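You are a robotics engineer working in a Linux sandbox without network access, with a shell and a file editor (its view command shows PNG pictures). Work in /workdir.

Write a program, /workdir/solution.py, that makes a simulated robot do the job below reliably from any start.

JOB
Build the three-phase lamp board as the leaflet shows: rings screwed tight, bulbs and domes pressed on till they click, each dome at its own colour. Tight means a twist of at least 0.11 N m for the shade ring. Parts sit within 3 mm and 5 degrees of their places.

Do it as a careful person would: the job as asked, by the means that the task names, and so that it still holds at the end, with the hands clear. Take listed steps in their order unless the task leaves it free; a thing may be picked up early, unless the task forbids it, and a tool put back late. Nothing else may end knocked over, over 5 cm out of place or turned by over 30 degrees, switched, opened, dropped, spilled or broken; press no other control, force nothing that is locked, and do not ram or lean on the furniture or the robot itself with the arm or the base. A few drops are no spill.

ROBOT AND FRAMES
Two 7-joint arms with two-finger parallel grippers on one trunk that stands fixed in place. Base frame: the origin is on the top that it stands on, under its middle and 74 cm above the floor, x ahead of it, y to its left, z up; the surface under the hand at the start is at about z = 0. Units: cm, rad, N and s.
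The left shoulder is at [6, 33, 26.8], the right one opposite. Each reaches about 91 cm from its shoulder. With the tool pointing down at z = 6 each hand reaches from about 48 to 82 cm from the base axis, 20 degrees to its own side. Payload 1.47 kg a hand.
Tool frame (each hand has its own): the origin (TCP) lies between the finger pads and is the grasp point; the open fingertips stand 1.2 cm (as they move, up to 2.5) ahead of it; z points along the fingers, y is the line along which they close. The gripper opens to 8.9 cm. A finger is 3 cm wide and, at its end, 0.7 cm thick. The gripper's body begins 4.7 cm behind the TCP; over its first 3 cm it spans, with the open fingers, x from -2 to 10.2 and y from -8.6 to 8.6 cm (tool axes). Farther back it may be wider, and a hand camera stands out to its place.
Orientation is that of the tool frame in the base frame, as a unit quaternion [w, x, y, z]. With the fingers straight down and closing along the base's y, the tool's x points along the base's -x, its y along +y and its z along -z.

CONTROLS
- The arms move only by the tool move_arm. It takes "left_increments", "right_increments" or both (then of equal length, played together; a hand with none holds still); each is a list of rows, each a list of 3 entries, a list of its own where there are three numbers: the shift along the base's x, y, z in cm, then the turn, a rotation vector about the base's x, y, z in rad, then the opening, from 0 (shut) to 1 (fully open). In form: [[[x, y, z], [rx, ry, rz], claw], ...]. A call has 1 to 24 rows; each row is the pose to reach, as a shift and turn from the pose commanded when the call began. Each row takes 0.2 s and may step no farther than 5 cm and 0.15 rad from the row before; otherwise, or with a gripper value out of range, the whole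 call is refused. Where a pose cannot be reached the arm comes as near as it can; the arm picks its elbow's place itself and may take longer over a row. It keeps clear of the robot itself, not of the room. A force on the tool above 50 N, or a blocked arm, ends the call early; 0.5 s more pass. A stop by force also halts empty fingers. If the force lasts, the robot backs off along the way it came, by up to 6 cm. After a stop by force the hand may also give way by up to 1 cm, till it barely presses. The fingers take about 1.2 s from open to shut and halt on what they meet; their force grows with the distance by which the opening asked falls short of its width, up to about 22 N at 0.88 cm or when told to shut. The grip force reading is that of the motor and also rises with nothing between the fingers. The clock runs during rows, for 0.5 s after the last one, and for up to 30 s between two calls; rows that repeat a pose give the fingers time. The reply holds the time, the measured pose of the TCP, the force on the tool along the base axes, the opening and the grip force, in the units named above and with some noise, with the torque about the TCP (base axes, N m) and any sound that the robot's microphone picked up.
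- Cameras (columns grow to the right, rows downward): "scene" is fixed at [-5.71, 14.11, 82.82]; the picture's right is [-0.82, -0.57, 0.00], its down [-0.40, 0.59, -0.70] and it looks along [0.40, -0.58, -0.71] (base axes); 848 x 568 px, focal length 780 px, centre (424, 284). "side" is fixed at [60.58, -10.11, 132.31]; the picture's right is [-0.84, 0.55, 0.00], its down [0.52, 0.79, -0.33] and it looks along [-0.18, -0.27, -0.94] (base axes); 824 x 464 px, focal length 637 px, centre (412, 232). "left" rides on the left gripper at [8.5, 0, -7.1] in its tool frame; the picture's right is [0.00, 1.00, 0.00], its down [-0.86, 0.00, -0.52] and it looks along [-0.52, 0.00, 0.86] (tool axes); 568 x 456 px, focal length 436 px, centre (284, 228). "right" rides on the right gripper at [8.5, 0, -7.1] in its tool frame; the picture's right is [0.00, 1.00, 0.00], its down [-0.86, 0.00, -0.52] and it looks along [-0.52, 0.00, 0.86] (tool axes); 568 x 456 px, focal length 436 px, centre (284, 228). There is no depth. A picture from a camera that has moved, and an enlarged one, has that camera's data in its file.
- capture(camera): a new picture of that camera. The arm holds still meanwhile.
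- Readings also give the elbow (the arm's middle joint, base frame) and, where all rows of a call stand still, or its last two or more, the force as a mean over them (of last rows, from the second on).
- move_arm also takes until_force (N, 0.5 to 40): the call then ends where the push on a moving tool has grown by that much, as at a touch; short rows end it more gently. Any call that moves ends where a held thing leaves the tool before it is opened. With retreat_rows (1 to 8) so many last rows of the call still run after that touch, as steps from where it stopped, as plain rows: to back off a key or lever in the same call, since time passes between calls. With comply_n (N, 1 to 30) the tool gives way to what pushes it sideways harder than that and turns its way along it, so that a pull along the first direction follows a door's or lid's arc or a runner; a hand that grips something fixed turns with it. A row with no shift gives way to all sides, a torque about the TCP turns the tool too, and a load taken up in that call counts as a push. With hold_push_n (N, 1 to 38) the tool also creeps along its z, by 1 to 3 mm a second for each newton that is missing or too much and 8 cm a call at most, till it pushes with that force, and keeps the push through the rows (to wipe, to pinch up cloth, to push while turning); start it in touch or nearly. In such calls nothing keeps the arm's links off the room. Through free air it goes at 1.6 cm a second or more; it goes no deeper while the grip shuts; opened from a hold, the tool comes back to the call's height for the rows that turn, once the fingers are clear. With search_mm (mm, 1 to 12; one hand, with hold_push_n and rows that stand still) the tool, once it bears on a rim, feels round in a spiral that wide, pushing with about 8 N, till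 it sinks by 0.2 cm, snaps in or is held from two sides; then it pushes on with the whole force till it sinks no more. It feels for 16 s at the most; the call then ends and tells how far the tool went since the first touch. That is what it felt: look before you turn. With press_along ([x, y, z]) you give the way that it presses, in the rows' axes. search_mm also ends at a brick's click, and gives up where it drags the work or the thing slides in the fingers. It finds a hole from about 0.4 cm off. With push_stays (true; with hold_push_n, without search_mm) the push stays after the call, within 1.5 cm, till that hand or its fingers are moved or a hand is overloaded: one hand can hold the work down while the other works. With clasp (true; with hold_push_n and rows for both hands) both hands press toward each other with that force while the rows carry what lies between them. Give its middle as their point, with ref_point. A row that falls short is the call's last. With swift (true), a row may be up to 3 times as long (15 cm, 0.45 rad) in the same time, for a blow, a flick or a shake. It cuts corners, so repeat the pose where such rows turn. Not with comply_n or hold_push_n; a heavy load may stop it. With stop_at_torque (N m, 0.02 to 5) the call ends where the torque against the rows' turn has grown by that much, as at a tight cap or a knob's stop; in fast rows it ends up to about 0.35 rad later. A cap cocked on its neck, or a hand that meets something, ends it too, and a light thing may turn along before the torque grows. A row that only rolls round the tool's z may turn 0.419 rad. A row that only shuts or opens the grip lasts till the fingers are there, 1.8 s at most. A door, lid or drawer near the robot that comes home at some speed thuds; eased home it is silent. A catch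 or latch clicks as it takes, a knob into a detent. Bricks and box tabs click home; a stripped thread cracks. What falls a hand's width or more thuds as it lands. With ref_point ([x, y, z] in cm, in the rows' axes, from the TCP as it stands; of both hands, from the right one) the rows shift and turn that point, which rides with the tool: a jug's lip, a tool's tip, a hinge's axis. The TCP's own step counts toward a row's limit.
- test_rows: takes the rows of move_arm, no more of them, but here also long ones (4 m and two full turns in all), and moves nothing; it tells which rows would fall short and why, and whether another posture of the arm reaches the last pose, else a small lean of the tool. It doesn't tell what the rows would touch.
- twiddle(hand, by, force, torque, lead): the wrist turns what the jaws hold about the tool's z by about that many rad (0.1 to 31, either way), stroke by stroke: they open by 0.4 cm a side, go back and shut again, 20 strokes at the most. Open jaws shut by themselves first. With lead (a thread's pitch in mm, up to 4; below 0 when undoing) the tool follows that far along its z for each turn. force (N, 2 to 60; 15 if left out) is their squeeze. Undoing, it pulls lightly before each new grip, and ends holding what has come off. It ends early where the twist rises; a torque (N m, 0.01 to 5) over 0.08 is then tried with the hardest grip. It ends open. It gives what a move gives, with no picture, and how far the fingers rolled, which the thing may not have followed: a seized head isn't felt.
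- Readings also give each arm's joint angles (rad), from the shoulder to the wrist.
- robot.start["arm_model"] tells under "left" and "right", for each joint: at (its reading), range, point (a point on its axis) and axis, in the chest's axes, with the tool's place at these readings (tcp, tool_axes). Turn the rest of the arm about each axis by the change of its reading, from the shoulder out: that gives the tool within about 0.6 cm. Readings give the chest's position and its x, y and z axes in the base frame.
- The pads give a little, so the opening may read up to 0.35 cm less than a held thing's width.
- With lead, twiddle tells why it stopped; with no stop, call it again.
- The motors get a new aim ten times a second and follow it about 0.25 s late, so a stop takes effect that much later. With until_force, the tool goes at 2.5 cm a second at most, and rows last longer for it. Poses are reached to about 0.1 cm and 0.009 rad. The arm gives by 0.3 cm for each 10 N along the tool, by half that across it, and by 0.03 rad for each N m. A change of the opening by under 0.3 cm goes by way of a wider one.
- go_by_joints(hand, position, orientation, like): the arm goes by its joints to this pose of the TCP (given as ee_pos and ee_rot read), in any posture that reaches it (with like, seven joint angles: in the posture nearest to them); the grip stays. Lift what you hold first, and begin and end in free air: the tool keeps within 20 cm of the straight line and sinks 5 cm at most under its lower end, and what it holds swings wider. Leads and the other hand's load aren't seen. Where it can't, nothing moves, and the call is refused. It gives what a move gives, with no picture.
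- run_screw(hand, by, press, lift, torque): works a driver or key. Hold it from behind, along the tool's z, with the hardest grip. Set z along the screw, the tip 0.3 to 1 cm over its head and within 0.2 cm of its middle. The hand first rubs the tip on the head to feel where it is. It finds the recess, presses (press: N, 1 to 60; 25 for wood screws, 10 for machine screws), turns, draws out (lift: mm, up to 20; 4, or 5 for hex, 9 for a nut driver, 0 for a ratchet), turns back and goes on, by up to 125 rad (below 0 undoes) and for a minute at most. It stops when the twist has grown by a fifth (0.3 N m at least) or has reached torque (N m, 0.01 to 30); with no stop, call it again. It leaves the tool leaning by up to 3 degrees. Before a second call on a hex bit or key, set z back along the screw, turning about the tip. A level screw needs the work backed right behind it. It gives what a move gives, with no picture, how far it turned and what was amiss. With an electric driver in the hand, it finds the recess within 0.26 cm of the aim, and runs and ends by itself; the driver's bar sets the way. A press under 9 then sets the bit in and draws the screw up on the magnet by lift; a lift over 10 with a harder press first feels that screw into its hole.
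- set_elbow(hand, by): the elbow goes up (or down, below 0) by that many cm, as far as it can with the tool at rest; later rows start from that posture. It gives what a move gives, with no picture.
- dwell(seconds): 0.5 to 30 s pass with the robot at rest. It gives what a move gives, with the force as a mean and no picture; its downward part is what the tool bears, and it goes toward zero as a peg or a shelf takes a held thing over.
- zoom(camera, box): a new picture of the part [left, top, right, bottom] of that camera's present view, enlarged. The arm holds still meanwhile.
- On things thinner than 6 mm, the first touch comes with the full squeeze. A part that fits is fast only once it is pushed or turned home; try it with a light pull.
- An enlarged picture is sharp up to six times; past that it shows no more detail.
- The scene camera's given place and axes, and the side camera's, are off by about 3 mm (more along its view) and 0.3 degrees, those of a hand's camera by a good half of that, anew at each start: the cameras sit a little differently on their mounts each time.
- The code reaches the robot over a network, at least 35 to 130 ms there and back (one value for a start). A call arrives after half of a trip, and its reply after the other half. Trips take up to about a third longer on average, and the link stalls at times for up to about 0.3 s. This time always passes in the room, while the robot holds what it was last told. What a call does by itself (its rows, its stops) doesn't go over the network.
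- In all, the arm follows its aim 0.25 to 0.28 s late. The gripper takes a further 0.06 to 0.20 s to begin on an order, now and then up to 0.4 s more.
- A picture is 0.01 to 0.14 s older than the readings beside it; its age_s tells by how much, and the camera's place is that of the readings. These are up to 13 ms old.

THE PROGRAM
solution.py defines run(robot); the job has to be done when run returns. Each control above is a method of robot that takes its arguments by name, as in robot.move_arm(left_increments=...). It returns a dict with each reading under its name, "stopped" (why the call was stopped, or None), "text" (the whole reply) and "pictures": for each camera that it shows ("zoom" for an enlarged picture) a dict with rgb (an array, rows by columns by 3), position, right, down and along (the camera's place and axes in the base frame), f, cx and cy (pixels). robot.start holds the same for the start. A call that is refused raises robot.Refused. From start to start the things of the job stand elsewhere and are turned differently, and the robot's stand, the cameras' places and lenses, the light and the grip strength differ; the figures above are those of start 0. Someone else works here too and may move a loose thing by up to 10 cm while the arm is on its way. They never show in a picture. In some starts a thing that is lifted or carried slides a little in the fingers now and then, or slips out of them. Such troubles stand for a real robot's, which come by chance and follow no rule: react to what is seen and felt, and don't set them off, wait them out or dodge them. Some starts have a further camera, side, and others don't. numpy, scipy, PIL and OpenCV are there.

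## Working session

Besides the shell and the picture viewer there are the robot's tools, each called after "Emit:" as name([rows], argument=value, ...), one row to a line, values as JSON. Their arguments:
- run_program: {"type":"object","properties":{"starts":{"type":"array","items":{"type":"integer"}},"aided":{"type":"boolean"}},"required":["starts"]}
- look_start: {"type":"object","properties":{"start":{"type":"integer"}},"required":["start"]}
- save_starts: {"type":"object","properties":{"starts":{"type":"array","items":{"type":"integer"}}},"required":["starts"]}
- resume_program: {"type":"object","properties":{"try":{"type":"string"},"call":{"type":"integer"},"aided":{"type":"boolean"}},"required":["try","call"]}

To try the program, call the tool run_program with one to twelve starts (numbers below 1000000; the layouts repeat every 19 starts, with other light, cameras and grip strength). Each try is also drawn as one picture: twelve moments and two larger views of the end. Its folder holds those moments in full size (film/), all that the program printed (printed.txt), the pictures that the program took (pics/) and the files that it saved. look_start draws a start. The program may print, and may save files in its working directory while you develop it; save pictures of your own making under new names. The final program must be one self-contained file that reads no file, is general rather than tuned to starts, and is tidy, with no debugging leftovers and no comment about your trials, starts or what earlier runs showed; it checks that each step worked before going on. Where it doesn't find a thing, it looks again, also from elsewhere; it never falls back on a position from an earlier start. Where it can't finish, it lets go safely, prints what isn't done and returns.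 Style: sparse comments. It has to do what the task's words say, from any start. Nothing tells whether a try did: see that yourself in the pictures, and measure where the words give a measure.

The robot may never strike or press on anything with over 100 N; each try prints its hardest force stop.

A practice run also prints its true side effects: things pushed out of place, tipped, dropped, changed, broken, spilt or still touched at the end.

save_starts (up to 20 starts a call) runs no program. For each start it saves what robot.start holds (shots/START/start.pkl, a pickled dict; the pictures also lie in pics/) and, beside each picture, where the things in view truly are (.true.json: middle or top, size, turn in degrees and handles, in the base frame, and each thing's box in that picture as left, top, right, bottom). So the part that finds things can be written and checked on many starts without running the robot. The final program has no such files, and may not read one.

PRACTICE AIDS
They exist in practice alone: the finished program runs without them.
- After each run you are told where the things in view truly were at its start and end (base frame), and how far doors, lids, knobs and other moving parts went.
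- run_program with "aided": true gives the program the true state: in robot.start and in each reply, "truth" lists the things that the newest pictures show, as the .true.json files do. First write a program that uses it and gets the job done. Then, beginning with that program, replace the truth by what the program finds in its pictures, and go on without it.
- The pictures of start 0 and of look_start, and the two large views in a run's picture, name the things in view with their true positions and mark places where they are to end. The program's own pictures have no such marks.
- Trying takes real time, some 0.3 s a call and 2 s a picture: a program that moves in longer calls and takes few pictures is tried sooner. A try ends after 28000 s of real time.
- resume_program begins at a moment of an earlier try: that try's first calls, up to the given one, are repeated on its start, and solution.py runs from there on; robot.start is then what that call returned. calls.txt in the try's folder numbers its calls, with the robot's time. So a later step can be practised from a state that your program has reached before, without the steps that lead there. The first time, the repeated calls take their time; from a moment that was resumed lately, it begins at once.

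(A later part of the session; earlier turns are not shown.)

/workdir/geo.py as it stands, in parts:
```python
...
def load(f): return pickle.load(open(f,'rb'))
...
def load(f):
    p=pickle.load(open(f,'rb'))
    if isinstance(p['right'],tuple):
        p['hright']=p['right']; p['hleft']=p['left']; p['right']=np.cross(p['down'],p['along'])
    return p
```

```bash
mkdir -p /workdir/src; cd /workdir/src; cat > m1_base.py <<'EOF'
"""Builds the three-phase lamp board: plate, shade rings, bulbs, domes, guard bow.

Lengths are in cm. A thing's frame has its origin in the middle of its underside,
x along its length and z up.
"""
from dataclasses import dataclass, field

import cv2
import numpy as np
from scipy import ndimage
from scipy.sparse.csgraph import dijkstra
from scipy.spatial.transform import Rotation

HANDS = ('left', 'right')
OTHER = {'left': 'right', 'right': 'left'}
UP = np.array([0.0, 0.0, 1.0])
FULL_WIDTH = 8.89
CAMERA_AT = np.array([8.5, 0.0, -7.1])
CAMERA_ALONG = np.array([-0.517, 0.0, 0.856])

HOLDERS = (-6.0, 0.0, 6.0)
BOARD_TOP, COLLAR_TOP, HOLDER_TOP = 4.0, 5.7, 7.0
BOW_SPAN, BOW_BAR = 9.8, 11.6
HEIGHT = {'plate': 0.4, 'ring': 1.2, 'bulb': 4.65, 'dome': 5.7, 'bow': 12.3}

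# Upright prisms round each thing: shift along it, half length, half width, rounding, height.
SOLIDS = {
    'board': [(0, 11.5, 4.8, 0, 4.4)] + [(x, 0, 0, 1.4, HOLDER_TOP) for x in HOLDERS],
    'plate': [(0, 11.2, 2.8, 0, 0.4)],
    'ring': [(0, 0, 0, 2.0, 1.2)],
    'bulb': [(0, 0, 0, 1.1, 4.7)],
    'dome': [(0, 0, 0, 1.7, 5.7)],
    'bow': [(0, 9.5, 0, 0.7, 12.3)],
    'stand': [(0, 11.5, 2.5, 0, 3.6)],
}


class Trouble(Exception):
    """A step went wrong and may be tried again."""


def turn(vector):
    return Rotation.from_rotvec(vector).as_matrix()


def rotvec(matrix):
    return Rotation.from_matrix(matrix).as_rotvec()


def rz(angle):
    return turn([0.0, 0.0, angle])


def wrap(angle):
    return (angle + np.pi) % (2 * np.pi) - np.pi


def norm(vectors):
    return np.linalg.norm(vectors, axis=-1)


def unit(vectors):
    return vectors / np.maximum(norm(vectors), 1e-9)[..., None]


def heading_of(rot):
    return np.arctan2(rot[1, 0], rot[0, 0])


def facing(heading, pitch=0.0, roll=0.0):
    """Tool pointing down with its camera towards the heading, then leaned about its y and x."""
    return rz(heading) @ np.diag([1.0, -1.0, -1.0]) @ turn([0, pitch, 0]) @ turn([roll, 0, 0])


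def headings(count):
    return np.arange(count) * 2 * np.pi / count


def fingertip(width):
    """How far the fingertips stand ahead of the TCP."""
    return np.sqrt(30.25 - (width / 2 - 0.9) ** 2) - 3.0


@dataclass(eq=False)
class Thing:
    kind: str
    pos: np.ndarray
    rot: np.ndarray = field(default_factory=lambda: np.eye(3))
    colour: str = ''

    def at(self, points):
        return self.pos + np.asarray(points, float) @ self.rot.T

    def upright(self):
        return abs(self.rot[2, 2]) > 0.9

    def solids(self):
        if not self.upright():
            reach = max(HEIGHT[self.kind] / 2, SOLIDS[self.kind][0][1])
            return [(*self.at([0, 0, HEIGHT[self.kind] / 2])[:2], 0, 0, 0, reach, 3.4)]
        return [(*self.at([x, 0, 0])[:2], heading_of(self.rot), length, width, rounding, self.pos[2] + height)
                for x, length, width, rounding, height in SOLIDS[self.kind]]


class Room:
    """What the arms must keep off. Until it has been seen, it is taken to be narrow."""
    LEAN = 0.54

    def __init__(self):
        self.right_edge = -41.0
        self.far_wall = 66.0
        self.leaflets = [(-200.0, 200.0, 45.0)]
        self.things = []

    def all(self, kind):
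        return [thing for thing in self.things if thing.kind == kind]

    def gap(self, points, skip=()):
        """Distance of each point from the nearest obstacle other than the table."""
        x, y, z = np.moveaxis(points, -1, 0)
        gap = np.minimum(np.minimum(y - self.right_edge + 4.5, self.far_wall - x), x + 32)
        for low, high, foot in self.leaflets:
            ahead = (foot + self.LEAN * z - x) / np.hypot(1, self.LEAN)
            beside = np.maximum(low - y, y - high)
            gap = np.minimum(gap, outside(ahead, beside, z - 27))
        solids = [solid for thing in self.things if thing not in skip for solid in thing.solids()]
        low = z < 22
        if solids and low.any():
            cx, cy, yaw, length, width, rounding, top = np.array(solids).T
            dx, dy = x[low, None] - cx, y[low, None] - cy
            along = np.abs(dx * np.cos(yaw) + dy * np.sin(yaw)) - length
            across = np.abs(dy * np.cos(yaw) - dx * np.sin(yaw)) - width
            distance = outside(outside(along, across) - rounding, z[low, None] - top)
            gap[low] = np.minimum(gap[low], distance.min(1))
        return gap


def outside(*excess):
    """Signed distance from a box, given how far a point lies beyond each pair of its faces."""
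    excess = np.array(np.broadcast_arrays(*excess))
    return np.sqrt((np.maximum(excess, 0) ** 2).sum(0)) + np.minimum(excess.max(0), 0)


EOF
cat > m2_arm.py <<'EOF'
# ---------------------------------------------------------------- arms

def beads(first, last, count):
    return np.linspace(first, last, count)


# Balls (x, y, z, radius) round the right arm's links, from its shoulder, with all joints at zero.
LINKS = [
    np.vstack([beads((0, 0, -24, 5), (0, 0, -12, 4.8), 4), beads((-2, 0, -27, 6.5), (0, 0, -28, 6.5), 2)]),
    np.vstack([beads((0, -1, -8, 4.8), (0, -1, 0, 5.3), 3), (0, 4, 0, 5)]),
    np.vstack([beads((0, 8.5, 0, 5.3), (0, 8.5, 11, 4.8), 4), beads((0, 4, 13, 4.8), (0, -0.5, 17, 5), 3)]),
    np.vstack([beads((1, 0, 22, 4.7), (5.25, 2.5, 29.3, 4.7), 3), (5.25, -4, 29.3, 4.6)]),
    np.vstack([beads((5.25, -9, 29.3, 4.6), (-2.5, -9, 40, 4.4), 4),
               (-2.5, -4, 41, 4.4), (-2.5, 1, 38, 4.5), (-2.5, 0, 46, 4.4)]),
    np.vstack([beads((-2.5, -1, 50, 4.2), (-2.5, -7, 57, 3.3), 3), (-2.5, -7, 63.5, 4.2)]),
    np.vstack([beads((-2.5, 2, 63.5, 4.5), (-10.1, 0, 63.5, 4.4), 3),
               beads((-10.1, 0, 60.5, 4.2), (-10.1, 0, 70, 4.2), 3)]),
]
MAST = np.vstack([(0, 0, 1.5, 5), beads((-5, 0, 8, 3), (5, 0, 8, 3), 5),
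                  beads((-0.5, 0, 10, 2.6), (-17, 0, 66, 2.6), 19), (-15, 0, 72, 11)])


def gripper_balls(width):
    """Balls (x, y, z, radius, distance to keep) round the gripper, in the tool frame."""
    half, tip = width / 2, fingertip(width)
    side = [(x, half + 0.3, tip - 0.4, 0.4, 0.2) for x in (-1.15, 0, 1.15)]
    side += [(x, half + 0.6, tip - z, 0.7, 0.2) for x in (-0.9, 0, 0.9) for z in (1.6, 2.6, 3.6)]
    side += [(x, half + 1.3, tip - 4.6, 1.3, 0.4) for x in (-0.7, 0.7)]
    side += [(0, 2.2 + 0.42 * width, -4.0, 1.8, 0.5), (0, 3.6 + 0.35 * width, -6.0, 2.0, 0.5),
             (0, 2.3, -7.4, 3.0, 0.5), (0, 1.6, -11, 3.8, 0.6), (0, 1.5, -15.5, 4.3, 0.8)]
    side = np.array(side)
    middle = [(-3.9, 0, -9.9, 2.2, 0.6), (8.7, 0, -8, 2.3, 0.6), (6, 0, -10.5, 1.8, 0.6), (3.8, 0, -12.5, 1.8, 0.6)]
    return np.vstack([side, side * [1, -1, 1, 1, 1], middle])


class Arm:
    """Kinematics of one arm, for many postures at once."""

    def __init__(self, model, chest, axes, sign):
        self.sign = sign
        self.low, self.high = np.array(model['range']).T
        self.set_joints(np.array(model['point']) @ axes + chest, unit(np.array(model['axis']) @ axes))
        self.tcp = np.array(model['tcp']) @ axes + chest
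        self.tool = Rotation.from_matrix((np.array(model['tool_axes']) @ axes).T).as_matrix()
        zero = -np.array([model['at']])
        (self.tcp,), (self.tool,), (points,), (spins,) = self.chain(zero)
        self.set_joints(points, spins)
        self.link_of = np.concatenate([[k] * len(balls) for k, balls in enumerate(LINKS)])
        self.links = np.vstack(LINKS) * [1, sign, 1, 1] + [*points[0], 0]

    def set_joints(self, points, axes):
        self.points, self.axes = points, axes
        self.cross = np.array([np.cross(np.eye(3), axis) for axis in axes])

    def frames(self, q):
        rot = np.tile(np.eye(3), (len(q), 8, 1, 1))
        shift = np.zeros((len(q), 8, 3))
        for k, (point, cross) in enumerate(zip(self.points, self.cross)):
            angle = q[:, k, None, None]
            rot[:, k + 1] = rot[:, k] @ (np.eye(3) + np.sin(angle) * cross + (1 - np.cos(angle)) * (cross @ cross))
            shift[:, k + 1] = shift[:, k] + (rot[:, k] - rot[:, k + 1]) @ point
        return rot, shift

    def chain(self, q):
        """The TCP, the tool's axes, and a point on and the direction of each joint's axis."""
        rot, shift = self.frames(q)
        points = np.einsum('nkij,kj->nki', rot[:, :7], self.points) + shift[:, :7]
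        axes = np.einsum('nkij,kj->nki', rot[:, :7], self.axes)
        return rot[:, 7] @ self.tcp + shift[:, 7], rot[:, 7] @ self.tool, points, axes

    def solve(self, pos, rot, q, elbow_give=1.0, rounds=25):
        """Postures near q that reach the poses, and which of them do."""
        q = np.array(q, float)
        give = np.array([1, 1, elbow_give, 1, 1, 1, 1])
        for _ in range(rounds):
            tcp, tool, points, axes = self.chain(q)
            error = np.hstack([pos - tcp, 30 * rotvec(rot @ tool.transpose(0, 2, 1))])
            jac = np.concatenate([np.cross(axes, tcp[:, None] - points), 30 * axes], 2) * give[:, None]
            gram = jac.transpose(0, 2, 1) @ jac + 0.3 * np.eye(6)
            step = (jac @ np.linalg.solve(gram, error[..., None]))[..., 0] * give
            q += step / np.maximum(1, np.abs(step).max(1, keepdims=True) / 0.5)
        q[:, ::2] = wrap(q[:, ::2])
        return q, (norm(error) < 0.02) & (self.slack(q) > 0.06)

    def slack(self, q):
        return np.minimum(np.minimum(q - self.low, self.high - q).min(-1), q[..., 3] - 0.3)

    def seeds(self, pos, rot, swivel):
        wrist = pos - 25 * rot[:, :, 2] - self.points[0]
        bearing = np.arctan2(wrist[:, 1], wrist[:, 0])
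        reach = np.clip(norm(wrist) / 70, 0, 1)
        q = np.zeros((len(pos), 7))
        q[:, 0], q[:, 1], q[:, 2] = self.sign * bearing - swivel, 1.8 * reach - 1.2, swivel
        q[:, 3], q[:, 5] = 3.3 - 2.2 * reach, 1.1
        q[:, 6] = wrap(self.sign * (bearing - np.arctan2(rot[:, 1, 0], rot[:, 0, 0])))
        return q

    def balls(self, q, width, load=None):
        """Centres for each posture, radii and distances to keep: the links first, then the hand."""
        rot, shift = self.frames(q)
        hand = gripper_balls(width) if load is None else np.vstack([gripper_balls(width), load])
        link_of = np.r_[self.link_of, [7] * len(hand)]
        local = np.vstack([self.links[:, :3], hand[:, :3] @ self.tool.T + self.tcp])
        centres = np.einsum('nmij,mj->nmi', rot[:, link_of], local) + shift[:, link_of]
        return centres, np.r_[self.links[:, 3], hand[:, 3]], np.r_[[1.5] * len(self.links), hand[:, 4]], link_of


def spacing(first, second):
    """Distances between two batches of point sets."""
    square = (first ** 2).sum(-1)[..., None] + (second ** 2).sum(-1)[..., None, :]
    return np.sqrt(np.maximum(square - 2 * first @ np.swapaxes(second, -1, -2), 0))


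@dataclass(eq=False)
class Plan:
    """A posture from which the tool can go straight to the pose of index `choice`."""
    hand: str
    choice: int
    q: np.ndarray
    score: float


class Body:
    """The robot: its readings, and moves that keep clear of the room."""
    SWIVELS = (0.0, 0.5, -0.5, 1.0, -1.0, 1.6, -1.6)
    PACE = np.array([1.0, 1.0, 0.8, 0.8, 0.5, 0.5, 0.2])

    def __init__(self, robot, room):
        self.robot, self.room = robot, room
        self.state = dict(robot.start)
        chest, axes = np.array(self.state['chest position']), np.array(self.state['chest axes'])
        self.arms = {hand: Arm(self.state['arm_model'][hand], chest, axes, sign)
                     for hand, sign in zip(HANDS, (-1, 1))}
        self.claw = {hand: min(1.0, self.width(hand) / FULL_WIDTH) for hand in HANDS}
        self.load = dict.fromkeys(HANDS)
        self.rest = {}
        self.heard = ''
        self.random = np.random.default_rng(0)

    def pos(self, hand):
        return np.array(self.state[hand + '_ee_pos'], float)

    def rot(self, hand):
        return Rotation.from_quat(np.roll(self.state[hand + '_ee_rot'], -1)).as_matrix()

    def joints(self, hand):
        return np.array(self.state[hand + '_joint angles'], float)

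    def width(self, hand):
        return self.state[hand + '_gripper_width']

    def twist(self, hand):
        return self.state[hand + '_moment'][2]

    def call(self, control, **arguments):
        reply = getattr(self.robot, control)(**arguments)
        self.state.update(reply)
        self.heard += ' ' + str(reply.get('heard') or '')
        trace(self, control, arguments, reply)  #D
        return reply

    # -- planning

    def clearance(self, hand, q, width, load=None, skip=(), other=None, least=0.0):
        """For each posture, the smallest gap as a multiple of the distance to keep."""
        centres, radius, keep, link = self.arms[hand].balls(q, width, load)
        base, base_radius = centres[:, link <= 2], radius[link <= 2]
        ends = link >= 5
        own = (spacing(centres[:, ends], base) - base_radius).min(2) - radius[ends]
        centres, radius, keep = centres[:, link > 0], radius[link > 0], np.maximum(keep[link > 0], least)
        gap = self.room.gap(centres, skip)
        gap = np.minimum(gap, np.where(keep > 0.3, centres[..., 2], centres[..., 2] + 0.6))
        gap = np.minimum(gap, (spacing(centres, MAST[:, :3]) - MAST[:, 3]).min(2) - 0.5)
        partner = OTHER[hand]
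        other = self.joints(partner) if other is None else other
        (fixed,), fixed_radius, _, _ = self.arms[partner].balls(other[None], self.width(partner), self.load[partner])
        gap = np.minimum(gap, (spacing(centres, fixed) - fixed_radius).min(2) - 1.5)
        return np.minimum(((gap - radius) / keep).min(1), 1 + own.min(1))

    def plans(self, hand, poses, width, rise=0.0, load=None, skip=(), costs=None, other=None):
        """Ways to stand `rise` above one of the poses and come down to it, the best first."""
        arm = self.arms[hand]
        choice = np.repeat(np.arange(len(poses)), len(self.SWIVELS))
        swivel = np.tile(self.SWIVELS, len(poses))
        pos, rot = (np.array(column)[choice] for column in zip(*poses))
        rise = np.broadcast_to(rise, len(poses))[choice]
        q, good = arm.solve(pos, rot, arm.seeds(pos, rot, swivel), elbow_give=0.05)
        clear, slack = np.full(len(q), 3.0), arm.slack(q)
        for share in np.linspace(0, 1, 4) if rise.any() else [1]:
            if not good.any():
                return []
            k = np.flatnonzero(good)
            lifted, reached = arm.solve(pos[k] + share * rise[k, None] * UP, rot[k], q[k], rounds=6)
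            gap = self.clearance(hand, lifted, width, load if share == 1 else None, skip, other)
            clear[k], slack[k] = np.minimum(clear[k], gap), np.minimum(slack[k], arm.slack(lifted))
            good[k] = reached & (clear[k] > 1) & (np.abs(lifted - q[k]).max(1) < 0.6)
            q[k] = lifted
        score = clear + 2 * np.minimum(slack, 0.4) - 0.4 * np.abs(q[:, 2])
        score -= 0.25 * norm((q - self.joints(hand)) * self.PACE)
        if costs is not None:
            score -= np.asarray(costs)[choice]
        return [Plan(hand, choice[k], q[k], score[k]) for k in np.argsort(-score) if good[k]]

    def edge_is_clear(self, hand, first, last):
        count = 3 + int(norm((last - first) * self.PACE) / 0.03)
        q = np.linspace(first, last, count)
        gap = self.clearance(hand, q, self.width(hand), self.load[hand], least=1.0)
        share = np.linspace(0, 1, count)
        need = np.minimum(1, np.minimum(gap[0] + share, gap[-1] + 1 - share) - 0.1)
        return bool((gap >= need).all())

    def route(self, hand, goal, detour=False):
        """Postures that lead to the goal, by way of higher ones where the straight way is not free."""
        arm, start = self.arms[hand], self.joints(hand)
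        if not detour and self.edge_is_clear(hand, start, goal):
            return [goal]
        ends = np.array([start, goal])
        tcp, tool, _, _ = arm.chain(ends)
        count = 160
        share = self.random.choice([0.0, 1.0, 0.3, 0.5, 0.7], count)[:, None]
        guess = start + share * (goal - start)
        guess[:, 2] += self.random.normal(0, 0.3, count)
        spread = self.random.choice([0.0, 0.4, 1.0], count)[:, None]
        pos = tcp[0] + share * (tcp[1] - tcp[0]) + spread * self.random.normal(0, 12, (count, 3)) * [1, 1, 0]
        pos[:, 2] += self.random.uniform(2, 10 + 15 * spread[:, 0])
        vias, good = arm.solve(pos, arm.chain(guess)[1], guess, elbow_give=0.3, rounds=12)
        good &= self.clearance(hand, vias, self.width(hand), self.load[hand], least=1.0) > 1.3
        nodes = np.vstack([ends, vias[good]])
        cost = norm((nodes[:, None] - nodes) * self.PACE) + 0.15
        cost[0, 1] = cost[1, 0] = 0
        checked = set()
        for _ in range(250):
            before = dijkstra(cost, indices=0, return_predecessors=True)[1]
            if before[1] < 0:
                break
            path = [1]
            while path[0]:
                path.insert(0, before[path[0]])
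            for edge in zip(path, path[1:]):
                if edge not in checked and not self.edge_is_clear(hand, *nodes[list(edge)]):
                    cost[edge] = cost[edge[::-1]] = 0
                    break
                checked.add(edge)
            else:
                return list(nodes[path[1:]])
        return None

    # -- moving

    def travel(self, hand, goal):
        """Go through free air to a posture; False if no way is found."""
        for attempt in range(3):
            path = self.route(hand, goal, detour=attempt > 0)
            try:
                for q in path or []:
                    self.swing(hand, q)
            except self.robot.Refused as refusal:  #D
                print('   refused', hand, np.round(q, 2), refusal)  #D
                continue  #D
            except self.robot.Refused:
                continue
            if path:
                return True
        return False

    def swing(self, hand, goal):
        """Short steps, so that the arm keeps to the checked line between its postures."""
        arm, start = self.arms[hand], self.joints(hand)
        count = int(np.abs(goal - start)[:6].max() / 0.6) + 1
        steps = np.linspace(start, goal, count + 1)[1:]
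        for q, pos, rot in zip(steps, *arm.chain(steps)[:2]):
            orientation = np.roll(Rotation.from_matrix(rot).as_quat(), 1)
            reply = self.call('go_by_joints', hand=hand, position=pos.tolist(),
                              orientation=orientation.tolist(), like=q.tolist())
            if reply['stopped']:
                raise Trouble(reply['stopped'])
            if np.abs(self.joints(hand) - q).max() > 0.3:
                raise Trouble('the arm took another posture than planned')

    def take(self, plans, target=None):
        """Travel to the first plan that works; with `target`, its pose must be in straight reach."""
        for plan in plans[:1] + plans[1::4][:5]:
            self.make_way(plan.hand)
            if self.travel(plan.hand, plan.q) and (target is None or self.in_reach(plan.hand, *target[plan.choice])):
                return plan
        raise Trouble('no free way there')

    def in_reach(self, hand, pos, rot):
        rows = self.rows(hand, pos, rot, 2.0, 0.14)
        reply = self.robot.test_rows(**{hand + '_increments': rows})
        if any('fall short' in key for key in reply): print('   test_rows', reply['text'])  #D
        return not any('fall short' in key and value for key, value in reply.items())

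    def choose_rest(self):
        for hand, y in zip(HANDS, (38, -33)):
            poses = [(np.array([x, y, z]), facing(h)) for x, z in ((24, 58), (30, 55)) for h in headings(8)]
            costs = [0.0] * 8 + [0.5] * 8
            plans = self.plans(hand, poses, FULL_WIDTH, costs=costs, other=np.zeros(7))
            self.rest[hand] = min(plans[:12], key=lambda plan: abs(plan.q[2]) + 0.2 * abs(plan.q[6])).q

    def park(self, hand):
        if np.abs(self.joints(hand) - self.rest[hand]).max() > 0.15 and not self.travel(hand, self.rest[hand]):
            raise Trouble(f'the {hand} arm cannot get out of the way')

    def make_way(self, hand):
        if self.load[OTHER[hand]] is None:
            self.park(OTHER[hand])

    def rows(self, hand, pos, rot, step, turn_step):
        shift, spin = pos - self.pos(hand), rotvec(rot @ self.rot(hand).T)
        count = int(np.clip(np.ceil(max(norm(shift) / step, norm(spin) / turn_step)), 1, 24))
        return [[(shift * k / count).tolist(), (spin * k / count).tolist(), self.claw[hand]]
                for k in range(1, count + 1)]

    def play(self, hand, rows, **options):
        """Run rows; True if they ended early at a touch or torque that was asked for."""
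        reply = self.call('move_arm', **{hand + '_increments': rows}, **options)
        stopped = reply['stopped'] or ''
        if stopped and not any(words in stopped for words in ('asked', 'sank', 'search')):
            raise Trouble(stopped)
        return bool(stopped)

    def move(self, hand, pos, rot=None, step=2.0, **options):
        rot = self.rot(hand) if rot is None else rot
        return self.play(hand, self.rows(hand, pos, rot, step, 0.14), **options)

    def settle(self, hand, pos, rot, within=0.06):
        for _ in range(4):
            error = pos - self.pos(hand)
            if norm(error * [1, 1, 0.4]) < within and norm(rotvec(rot @ self.rot(hand).T)) < 0.012:
                return
            self.move(hand, pos, rot)

    def set_width(self, hand, width):
        self.claw[hand] = float(np.clip(width / FULL_WIDTH, 0, 1))
        self.play(hand, [[[0, 0, 0], [0, 0, 0], self.claw[hand]]])


EOF
cd /workdir; cat > t_plan.py <<'EOF'
import pickle,json,glob,time,sys
exec(open('src/m1_base.py').read()); exec(open('src/m2_arm.py').read())
np.set_printoptions(precision=2,suppress=True,linewidth=150)
KIND={'lamp board':'board','front plate':'plate','shade ring':'ring','push-in bulb':'bulb','guard bow':'bow','guard stand':'stand','red lamp dome':'dome','blue lamp dome':'dome','yellow lamp dome':'dome'}
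EDGE={0:-77,1:-42,5:-42,6:-42,13:-42,14:-42,16:-42,4:-57,15:-57,9:-52,11:-47}
class Rb: pass
def setup(i):
    r=Rb(); r.start=pickle.load(open(f'shots/{i}/start.pkl','rb')); room=Room(); T={}
    for f in glob.glob(f'shots/{i}/pics/*.true.json'):
        d=json.load(open(f)); d=d if isinstance(d,list) else d['things']
        for t in d: T[(t['name'],tuple(t['centre']))]=t
    room.right_edge=EDGE.get(i,-47); room.far_wall=73; room.leaflets=[(room.right_edge+6,room.right_edge+49,53.7)]
    for (n,c),t in T.items():
        if n in KIND: room.things.append(Thing(KIND[n],np.array([c[0],c[1],t['foot_top_z'][0]]),rz(np.radians(t['yaw']))))
        if n=='lamp board leaflet': room.leaflets=[(c[1]-21,c[1]+21,c[0]-9.65)]
    return Body(r,room),room
if __name__=='__main__':
  for i in range(19):
    b,room=setup(i); t0=time.time(); b.choose_rest(); out=[]
    for t in room.things:
        if t.kind=='stand': continue
        jobs=[(t.pos,{'plate':1.95,'ring':2.65,'bulb':4.8,'dome':4.4,'bow':13.1}[t.kind],{'plate':7.6,'ring':5.5,'bulb':3.6,'dome':5,'bow':3.5}[t.kind])] if t.kind!='board' else [(t.at([x,0,0]),7.3,4.9) for x in HOLDERS]
        for p,z,w in jobs:
            hs=heading_of(t.rot)+headings(2) if t.kind in('plate','bow') else headings(24)
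            poses=[(p+z*UP,facing(h)) for h in hs]; s=''
            for h in HANDS:
                pl=b.plans(h,poses,w,rise=10.0,skip=[t],other=b.rest[OTHER[h]])
                s+=f'{h[0]}{len(set(x.choice for x in pl))}' +(f'({pl[0].score:.1f})' if pl else '')
            out.append(t.kind+':'+s)
    print(i,round(time.time()-t0,1),' '.join(sorted(out)))
  print(b.rest)
EOF
python3 t_plan.py
```

```text
0 1.7 board:l0r23(3.6) board:l0r24(3.6) board:l0r24(3.6) bow:l0r2(3.7) bulb:l0r21(3.5) bulb:l0r24(3.5) bulb:l0r24(3.6) dome:l24(3.5)r24(3.4) dome:l24(3.5)r24(3.5) dome:l24(3.6)r24(3.0) plate:l0r2(2.5) ring:l0r15(3.5) ring:l0r20(3.0) ring:l5(0.8)r0
1 1.9 board:l22(3.3)r24(2.7) board:l24(3.6)r24(3.0) board:l24(3.7)r23(3.2) bow:l0r2(2.7) bulb:l19(3.6)r19(2.6) bulb:l21(3.4)r19(2.5) bulb:l24(3.6)r24(2.9) dome:l15(3.6)r16(3.5) dome:l16(3.6)r16(3.5) dome:l24(2.9)r20(3.3) plate:l0r0 ring:l20(3.6)r20(3.6) ring:l24(3.7)r24(3.6) ring:l24(3.7)r24(3.6)
2 1.9 board:l24(3.6)r24(3.2) board:l24(3.6)r24(3.3) board:l24(3.7)r24(3.5) bow:l0r2(3.2) bulb:l0r19(3.5) bulb:l24(3.6)r24(3.5) bulb:l24(3.7)r24(3.5) dome:l23(3.6)r24(3.5) dome:l24(3.6)r22(3.6) dome:l24(3.7)r24(3.5) plate:l2(2.3)r0 ring:l0r0 ring:l10(3.6)r10(3.1) ring:l10(3.6)r10(3.5)
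3 2.1 board:l24(3.5)r24(3.2) board:l24(3.5)r24(3.3) board:l24(3.6)r24(3.3) bow:l0r2(3.4) bulb:l12(3.5)r12(3.4) bulb:l19(3.5)r19(3.4) bulb:l19(3.6)r19(3.4) dome:l18(3.6)r18(3.2) dome:l24(3.4)r24(3.2) dome:l24(3.6)r24(3.3) plate:l2(3.0)r0 ring:l24(3.5)r24(3.3) ring:l24(3.6)r24(3.3) ring:l8(3.4)r8(2.0)
4 2.0 board:l0r24(3.4) board:l24(3.5)r24(3.3) board:l24(3.6)r24(3.3) bow:l0r2(3.2) bulb:l0r19(3.5) bulb:l0r19(3.5) bulb:l0r24(3.6) dome:l24(3.5)r24(3.3) dome:l24(3.6)r24(3.3) dome:l24(3.7)r24(3.4) plate:l0r0 ring:l22(3.2)r24(2.5) ring:l24(3.6)r24(3.4) ring:l24(3.6)r24(3.4)
5 2.2 board:l24(3.6)r23(3.0) board:l24(3.6)r24(3.1) board:l24(3.7)r23(3.1) bow:l0r2(2.9) bulb:l24(3.5)r22(2.6) bulb:l24(3.5)r22(2.6) bulb:l24(3.7)r24(3.6) dome:l24(3.6)r24(3.6) dome:l24(3.7)r24(3.4) dome:l24(3.7)r24(3.5) plate:l2(3.0)r2(1.2) ring:l24(3.5)r24(3.6) ring:l24(3.7)r24(3.6) ring:l24(3.7)r24(3.6)
6 1.9 board:l24(3.5)r23(2.9) board:l24(3.6)r23(3.1) board:l24(3.7)r23(3.1) bow:l0r2(2.9) bulb:l19(3.6)r19(2.7) bulb:l21(3.6)r21(3.6) bulb:l24(3.5)r22(1.9) dome:l0r0 dome:l24(3.3)r24(3.6) dome:l24(3.7)r24(3.6) plate:l0r0 ring:l12(3.2)r12(3.5) ring:l18(3.7)r18(3.6) ring:l21(3.7)r21(3.6)
7 1.9 board:l24(3.5)r24(3.3) board:l24(3.6)r24(3.3) board:l24(3.6)r24(3.3) bow:l0r2(3.4) bulb:l0r10(3.3) bulb:l16(3.6)r16(3.4) bulb:l24(3.6)r24(3.3) dome:l0r0 dome:l24(3.6)r24(3.2) dome:l24(3.7)r24(3.3) plate:l2(2.3)r2(1.4) ring:l18(3.6)r18(3.3) ring:l23(3.6)r24(3.2) ring:l24(3.6)r23(2.1)
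8 2.1 board:l24(3.5)r24(3.1) board:l24(3.6)r24(3.2) board:l24(3.6)r24(3.3) bow:l0r2(3.0) bulb:l0r21(3.5) bulb:l19(3.5)r19(3.5) bulb:l24(3.5)r24(3.5) dome:l14(3.2)r13(3.5) dome:l23(3.7)r24(3.5) dome:l24(3.7)r24(3.5) plate:l2(3.6)r0 ring:l23(3.6)r24(3.6) ring:l23(3.7)r23(3.5) ring:l24(3.7)r24(3.6)
9 2.0 board:l24(3.4)r24(3.3) board:l24(3.5)r24(3.4) board:l24(3.6)r24(3.6) bow:l0r2(3.1) bulb:l0r0 bulb:l24(3.5)r23(3.6) bulb:l24(3.5)r24(3.5) dome:l23(3.6)r24(3.0) dome:l23(3.7)r24(3.5) dome:l24(3.7)r24(3.6) plate:l2(1.7)r0 ring:l10(3.5)r10(3.6) ring:l14(3.6)r14(3.5) ring:l20(3.6)r20(3.5)
10 2.1 board:l24(3.5)r24(3.2) board:l24(3.6)r24(3.3) board:l24(3.6)r24(3.6) bow:l0r2(2.8) bulb:l0r21(3.5) bulb:l19(3.5)r19(3.5) bulb:l21(3.6)r21(3.5) dome:l24(3.3)r24(3.5) dome:l24(3.7)r24(3.5) dome:l24(3.7)r24(3.5) plate:l2(3.4)r2(1.5) ring:l14(3.6)r14(3.6) ring:l24(3.6)r24(3.5) ring:l24(3.6)r24(3.6)
11 2.1 board:l24(3.5)r24(2.9) board:l24(3.6)r24(3.1) board:l24(3.6)r24(3.3) bow:l0r2(2.9) bulb:l10(3.6)r10(3.6) bulb:l19(3.1)r19(3.5) bulb:l23(3.6)r23(3.6) dome:l0r0 dome:l17(3.7)r17(3.4) dome:l24(3.6)r24(3.6) plate:l2(2.0)r0 ring:l19(3.7)r19(3.5) ring:l21(3.6)r22(3.6) ring:l24(3.7)r24(3.6)
12 2.1 board:l24(3.5)r24(3.1) board:l24(3.6)r24(3.3) board:l24(3.7)r24(3.3) bow:l0r2(3.2) bulb:l0r19(3.5) bulb:l0r20(3.5) bulb:l24(3.7)r24(3.5) dome:l24(3.7)r24(3.4) dome:l24(3.7)r24(3.5) dome:l24(3.7)r24(3.6) plate:l2(3.6)r0 ring:l10(3.7)r10(3.5) ring:l23(3.6)r24(3.6) ring:l24(3.7)r24(3.6)
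13 2.0 board:l24(3.6)r24(2.9) board:l24(3.6)r24(3.1) board:l24(3.7)r23(3.1) bow:l0r2(2.9) bulb:l19(3.6)r19(3.0) bulb:l20(3.4)r18(2.7) bulb:l24(3.7)r24(3.6) dome:l21(2.9)r16(3.4) dome:l24(3.5)r24(3.6) dome:l24(3.7)r24(3.5) plate:l0r0 ring:l0r0 ring:l13(3.6)r14(3.6) ring:l24(3.7)r24(3.6)
14 2.0 board:l24(3.6)r24(2.9) board:l24(3.7)r23(3.1) board:l24(3.7)r23(3.1) bow:l0r2(2.8) bulb:l19(3.5)r7(2.6) bulb:l20(3.2)r19(2.6) bulb:l24(3.6)r23(3.1) dome:l23(3.7)r24(3.6) dome:l24(3.0)r24(3.6) dome:l24(3.7)r24(3.5) plate:l0r0 ring:l15(3.6)r16(3.6) ring:l19(3.6)r19(3.6) ring:l24(3.4)r23(3.6)
15 1.9 board:l0r24(3.3) board:l24(3.5)r24(3.3) board:l24(3.6)r24(3.3) bow:l0r2(3.3) bulb:l0r15(3.5) bulb:l0r20(3.5) bulb:l24(3.7)r24(3.4) dome:l23(3.6)r23(3.3) dome:l24(3.7)r24(3.3) dome:l24(3.7)r24(3.3) plate:l0r0 ring:l0r0 ring:l24(3.6)r24(3.0) ring:l24(3.7)r24(3.4)
16 1.9 board:l24(3.6)r23(3.2) board:l24(3.6)r24(3.0) board:l24(3.7)r23(3.1) bow:l0r1(2.8) bulb:l24(3.5)r23(1.6) bulb:l24(3.6)r24(2.4) bulb:l24(3.7)r24(3.6) dome:l11(2.9)r8(3.5) dome:l23(3.7)r24(3.5) dome:l24(3.5)r24(3.5) plate:l2(1.7)r0 ring:l0r0 ring:l12(3.6)r14(3.6) ring:l14(3.7)r14(3.6)
17 2.0 board:l24(3.5)r24(3.2) board:l24(3.6)r24(3.3) board:l24(3.6)r24(3.3) bow:l0r2(3.2) bulb:l0r20(3.5) bulb:l24(3.7)r23(3.3) bulb:l24(3.7)r24(3.3) dome:l21(3.7)r21(3.3) dome:l23(3.7)r24(3.3) dome:l24(3.6)r23(3.3) plate:l2(3.0)r0 ring:l10(3.1)r10(2.8) ring:l13(3.6)r13(3.1) ring:l14(3.7)r14(3.3)
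18 2.2 board:l24(3.5)r24(3.1) board:l24(3.6)r24(3.2) board:l24(3.6)r24(3.6) bow:l0r2(2.8) bulb:l0r19(3.5) bulb:l21(3.4)r21(3.5) bulb:l24(3.7)r24(3.5) dome:l21(3.0)r19(3.5) dome:l24(3.7)r24(3.5) dome:l24(3.7)r24(3.5) plate:l2(3.3)r0 ring:l19(3.6)r19(3.5) ring:l24(3.5)r24(3.6) ring:l24(3.6)r24(3.6)
{'left': array([-0.27, -0.53, -0.  ,  1.4 ,  0.  ,  2.27, -0.27]), 'right': array([-0.  , -0.54, -0.  ,  1.41, -0.  ,  2.28, -0.  ])}
```

```bash
cd /workdir; cat > t2.py <<'EOF'
exec(open('t_plan.py').read().split("if __name__")[0])
for i in range(19):
    b,room=setup(i); b.choose_rest()
    for t in room.things:
        if t.kind in('stand','board'): continue
        p,z,w=(t.pos,{'plate':1.95,'ring':2.65,'bulb':4.8,'dome':4.4,'bow':13.1}[t.kind],{'plate':7.0,'ring':5.2,'bulb':3.4,'dome':4.8,'bow':3.5}[t.kind])
        hs=heading_of(t.rot)+headings(2) if t.kind in('plate','bow') else headings(24)
        res=[]
        for pitch in (0,0.25,-0.25,0.5,-0.5,0.75,-0.75):
            R0=facing(0,pitch); lift=1.5*abs(np.sin(pitch))*0.6
            poses=[(p+(z-2.4+lift)*UP-2.4*facing(h,pitch)[:,2],facing(h,pitch)) for h in hs]; s=''
            for h in HANDS:
                pl=b.plans(h,poses,w,rise=10.0,skip=[t],other=b.rest[OTHER[h]])
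                s+=f'{h[0]}{len(set(x.choice for x in pl))}' +(f'({pl[0].score:.1f})' if pl else '')
            res.append(s)
            if pitch==0 and ('r0' not in s or ('l0' not in s and i not in (0,4,15,9))): break
        if len(res)>1: print(i,t.kind,t.pos,round(np.degrees(heading_of(t.rot))),res)
EOF
python3 t2.py
```

```text
0 ring [ 19.1 -33.3   0. ] -42 ['l5(0.8)r0', 'l3(3.0)r2(0.6)', 'l6(3.3)r4(2.1)', 'l6(3.5)r11(2.9)', 'l3(3.3)r7(3.1)', 'l4(3.5)r9(2.9)', 'l0r0']
1 plate [ 15.4 -16.6   1.2] -102 ['l0r0', 'l0r0', 'l1(2.7)r0', 'l1(3.5)r1(2.5)', 'l1(3.4)r1(3.1)', 'l1(3.5)r1(1.3)', 'l1(1.5)r1(1.6)']
2 ring [10.7 -4.8  0. ] -112 ['l0r0', 'l3(2.0)r2(2.0)', 'l8(3.5)r5(3.2)', 'l7(3.6)r5(3.6)', 'l7(3.5)r5(3.5)', 'l7(3.6)r6(3.4)', 'l0r0']
4 plate [ 19.2 -29.7   1.2] -91 ['l0r0', 'l0r0', 'l0r0', 'l1(1.8)r0', 'l1(1.6)r0', 'l1(3.3)r1(2.7)', 'l1(1.3)r1(1.1)']
6 plate [ 15.9 -14.1   1.2] -107 ['l0r0', 'l1(3.5)r1(0.8)', 'l1(3.4)r1(0.9)', 'l1(3.5)r0', 'l1(3.4)r1(3.3)', 'l1(3.5)r1(1.8)', 'l1(1.7)r1(1.8)']
6 dome [ 8.1 15.3  0. ] -104 ['l0r0', 'l11(3.0)r0', 'l9(3.0)r0', 'l11(3.3)r0', 'l8(3.4)r4(3.4)', 'l10(3.2)r5(2.2)', 'l8(3.6)r4(3.4)']
7 dome [ 9.7 -1.3  0. ] -100 ['l0r0', 'l1(2.0)r1(1.4)', 'l3(3.5)r3(3.1)', 'l3(3.6)r3(3.2)', 'l3(3.5)r3(3.2)', 'l3(3.6)r3(3.2)', 'l2(2.8)r2(2.4)']
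9 plate [ 20.7 -28.7   1.2] -75 ['l2(2.0)r0', 'l2(1.8)r0', 'l2(2.3)r0', 'l0r0', 'l0r0', 'l1(2.3)r2(3.0)', 'l1(1.6)r2(1.4)']
9 bulb [ 41.  -39.3   0. ] -113 ['l0r0', 'l0r0', 'l0r7(3.5)', 'l6(3.4)r9(3.4)', 'l3(3.0)r6(3.3)', 'l2(1.8)r4(2.5)', 'l0r2(2.7)']
11 dome [ 9.2 -1.   0. ] 41 ['l0r0', 'l0r0', 'l1(3.5)r1(3.5)', 'l1(3.6)r1(3.6)', 'l1(3.5)r1(3.5)', 'l2(3.5)r2(3.6)', 'l1(1.9)r1(1.9)']
13 plate [ 15.1 -16.    1.2] -125 ['l0r0', 'l1(2.9)r0', 'l1(2.8)r0', 'l1(3.5)r0', 'l1(3.4)r1(3.1)', 'l1(3.5)r0', 'l1(1.7)r1(1.8)']
13 ring [11.1  2.6  0. ] -28 ['l0r0', 'l0r0', 'l2(2.8)r2(2.8)', 'l2(3.6)r2(3.6)', 'l2(3.5)r2(3.5)', 'l3(3.4)r3(3.6)', 'l0r0']
14 plate [ 14.5 -15.4   1.2] -104 ['l0r0', 'l1(3.0)r0', 'l1(3.3)r0', 'l1(3.5)r0', 'l1(3.4)r1(3.1)', 'l1(3.5)r1(1.7)', 'l1(1.6)r1(1.8)']
15 plate [ 19.4 -31.3   1.2] -78 ['l0r0', 'l0r0', 'l0r0', 'l0r0', 'l0r0', 'l0r1(2.4)', 'l0r1(0.9)']
15 ring [  7.  -17.3   0. ] 92 ['l0r0', 'l0r8(2.4)', 'l0r9(2.4)', 'l0r10(2.8)', 'l4(2.4)r8(2.9)', 'l0r10(2.8)', 'l0r0']
16 ring [  4.7 -10.9   0. ] -120 ['l0r0', 'l1(1.7)r0', 'l0r0', 'l1(2.8)r0', 'l1(2.7)r0', 'l3(3.6)r2(2.7)', 'l0r0']
```

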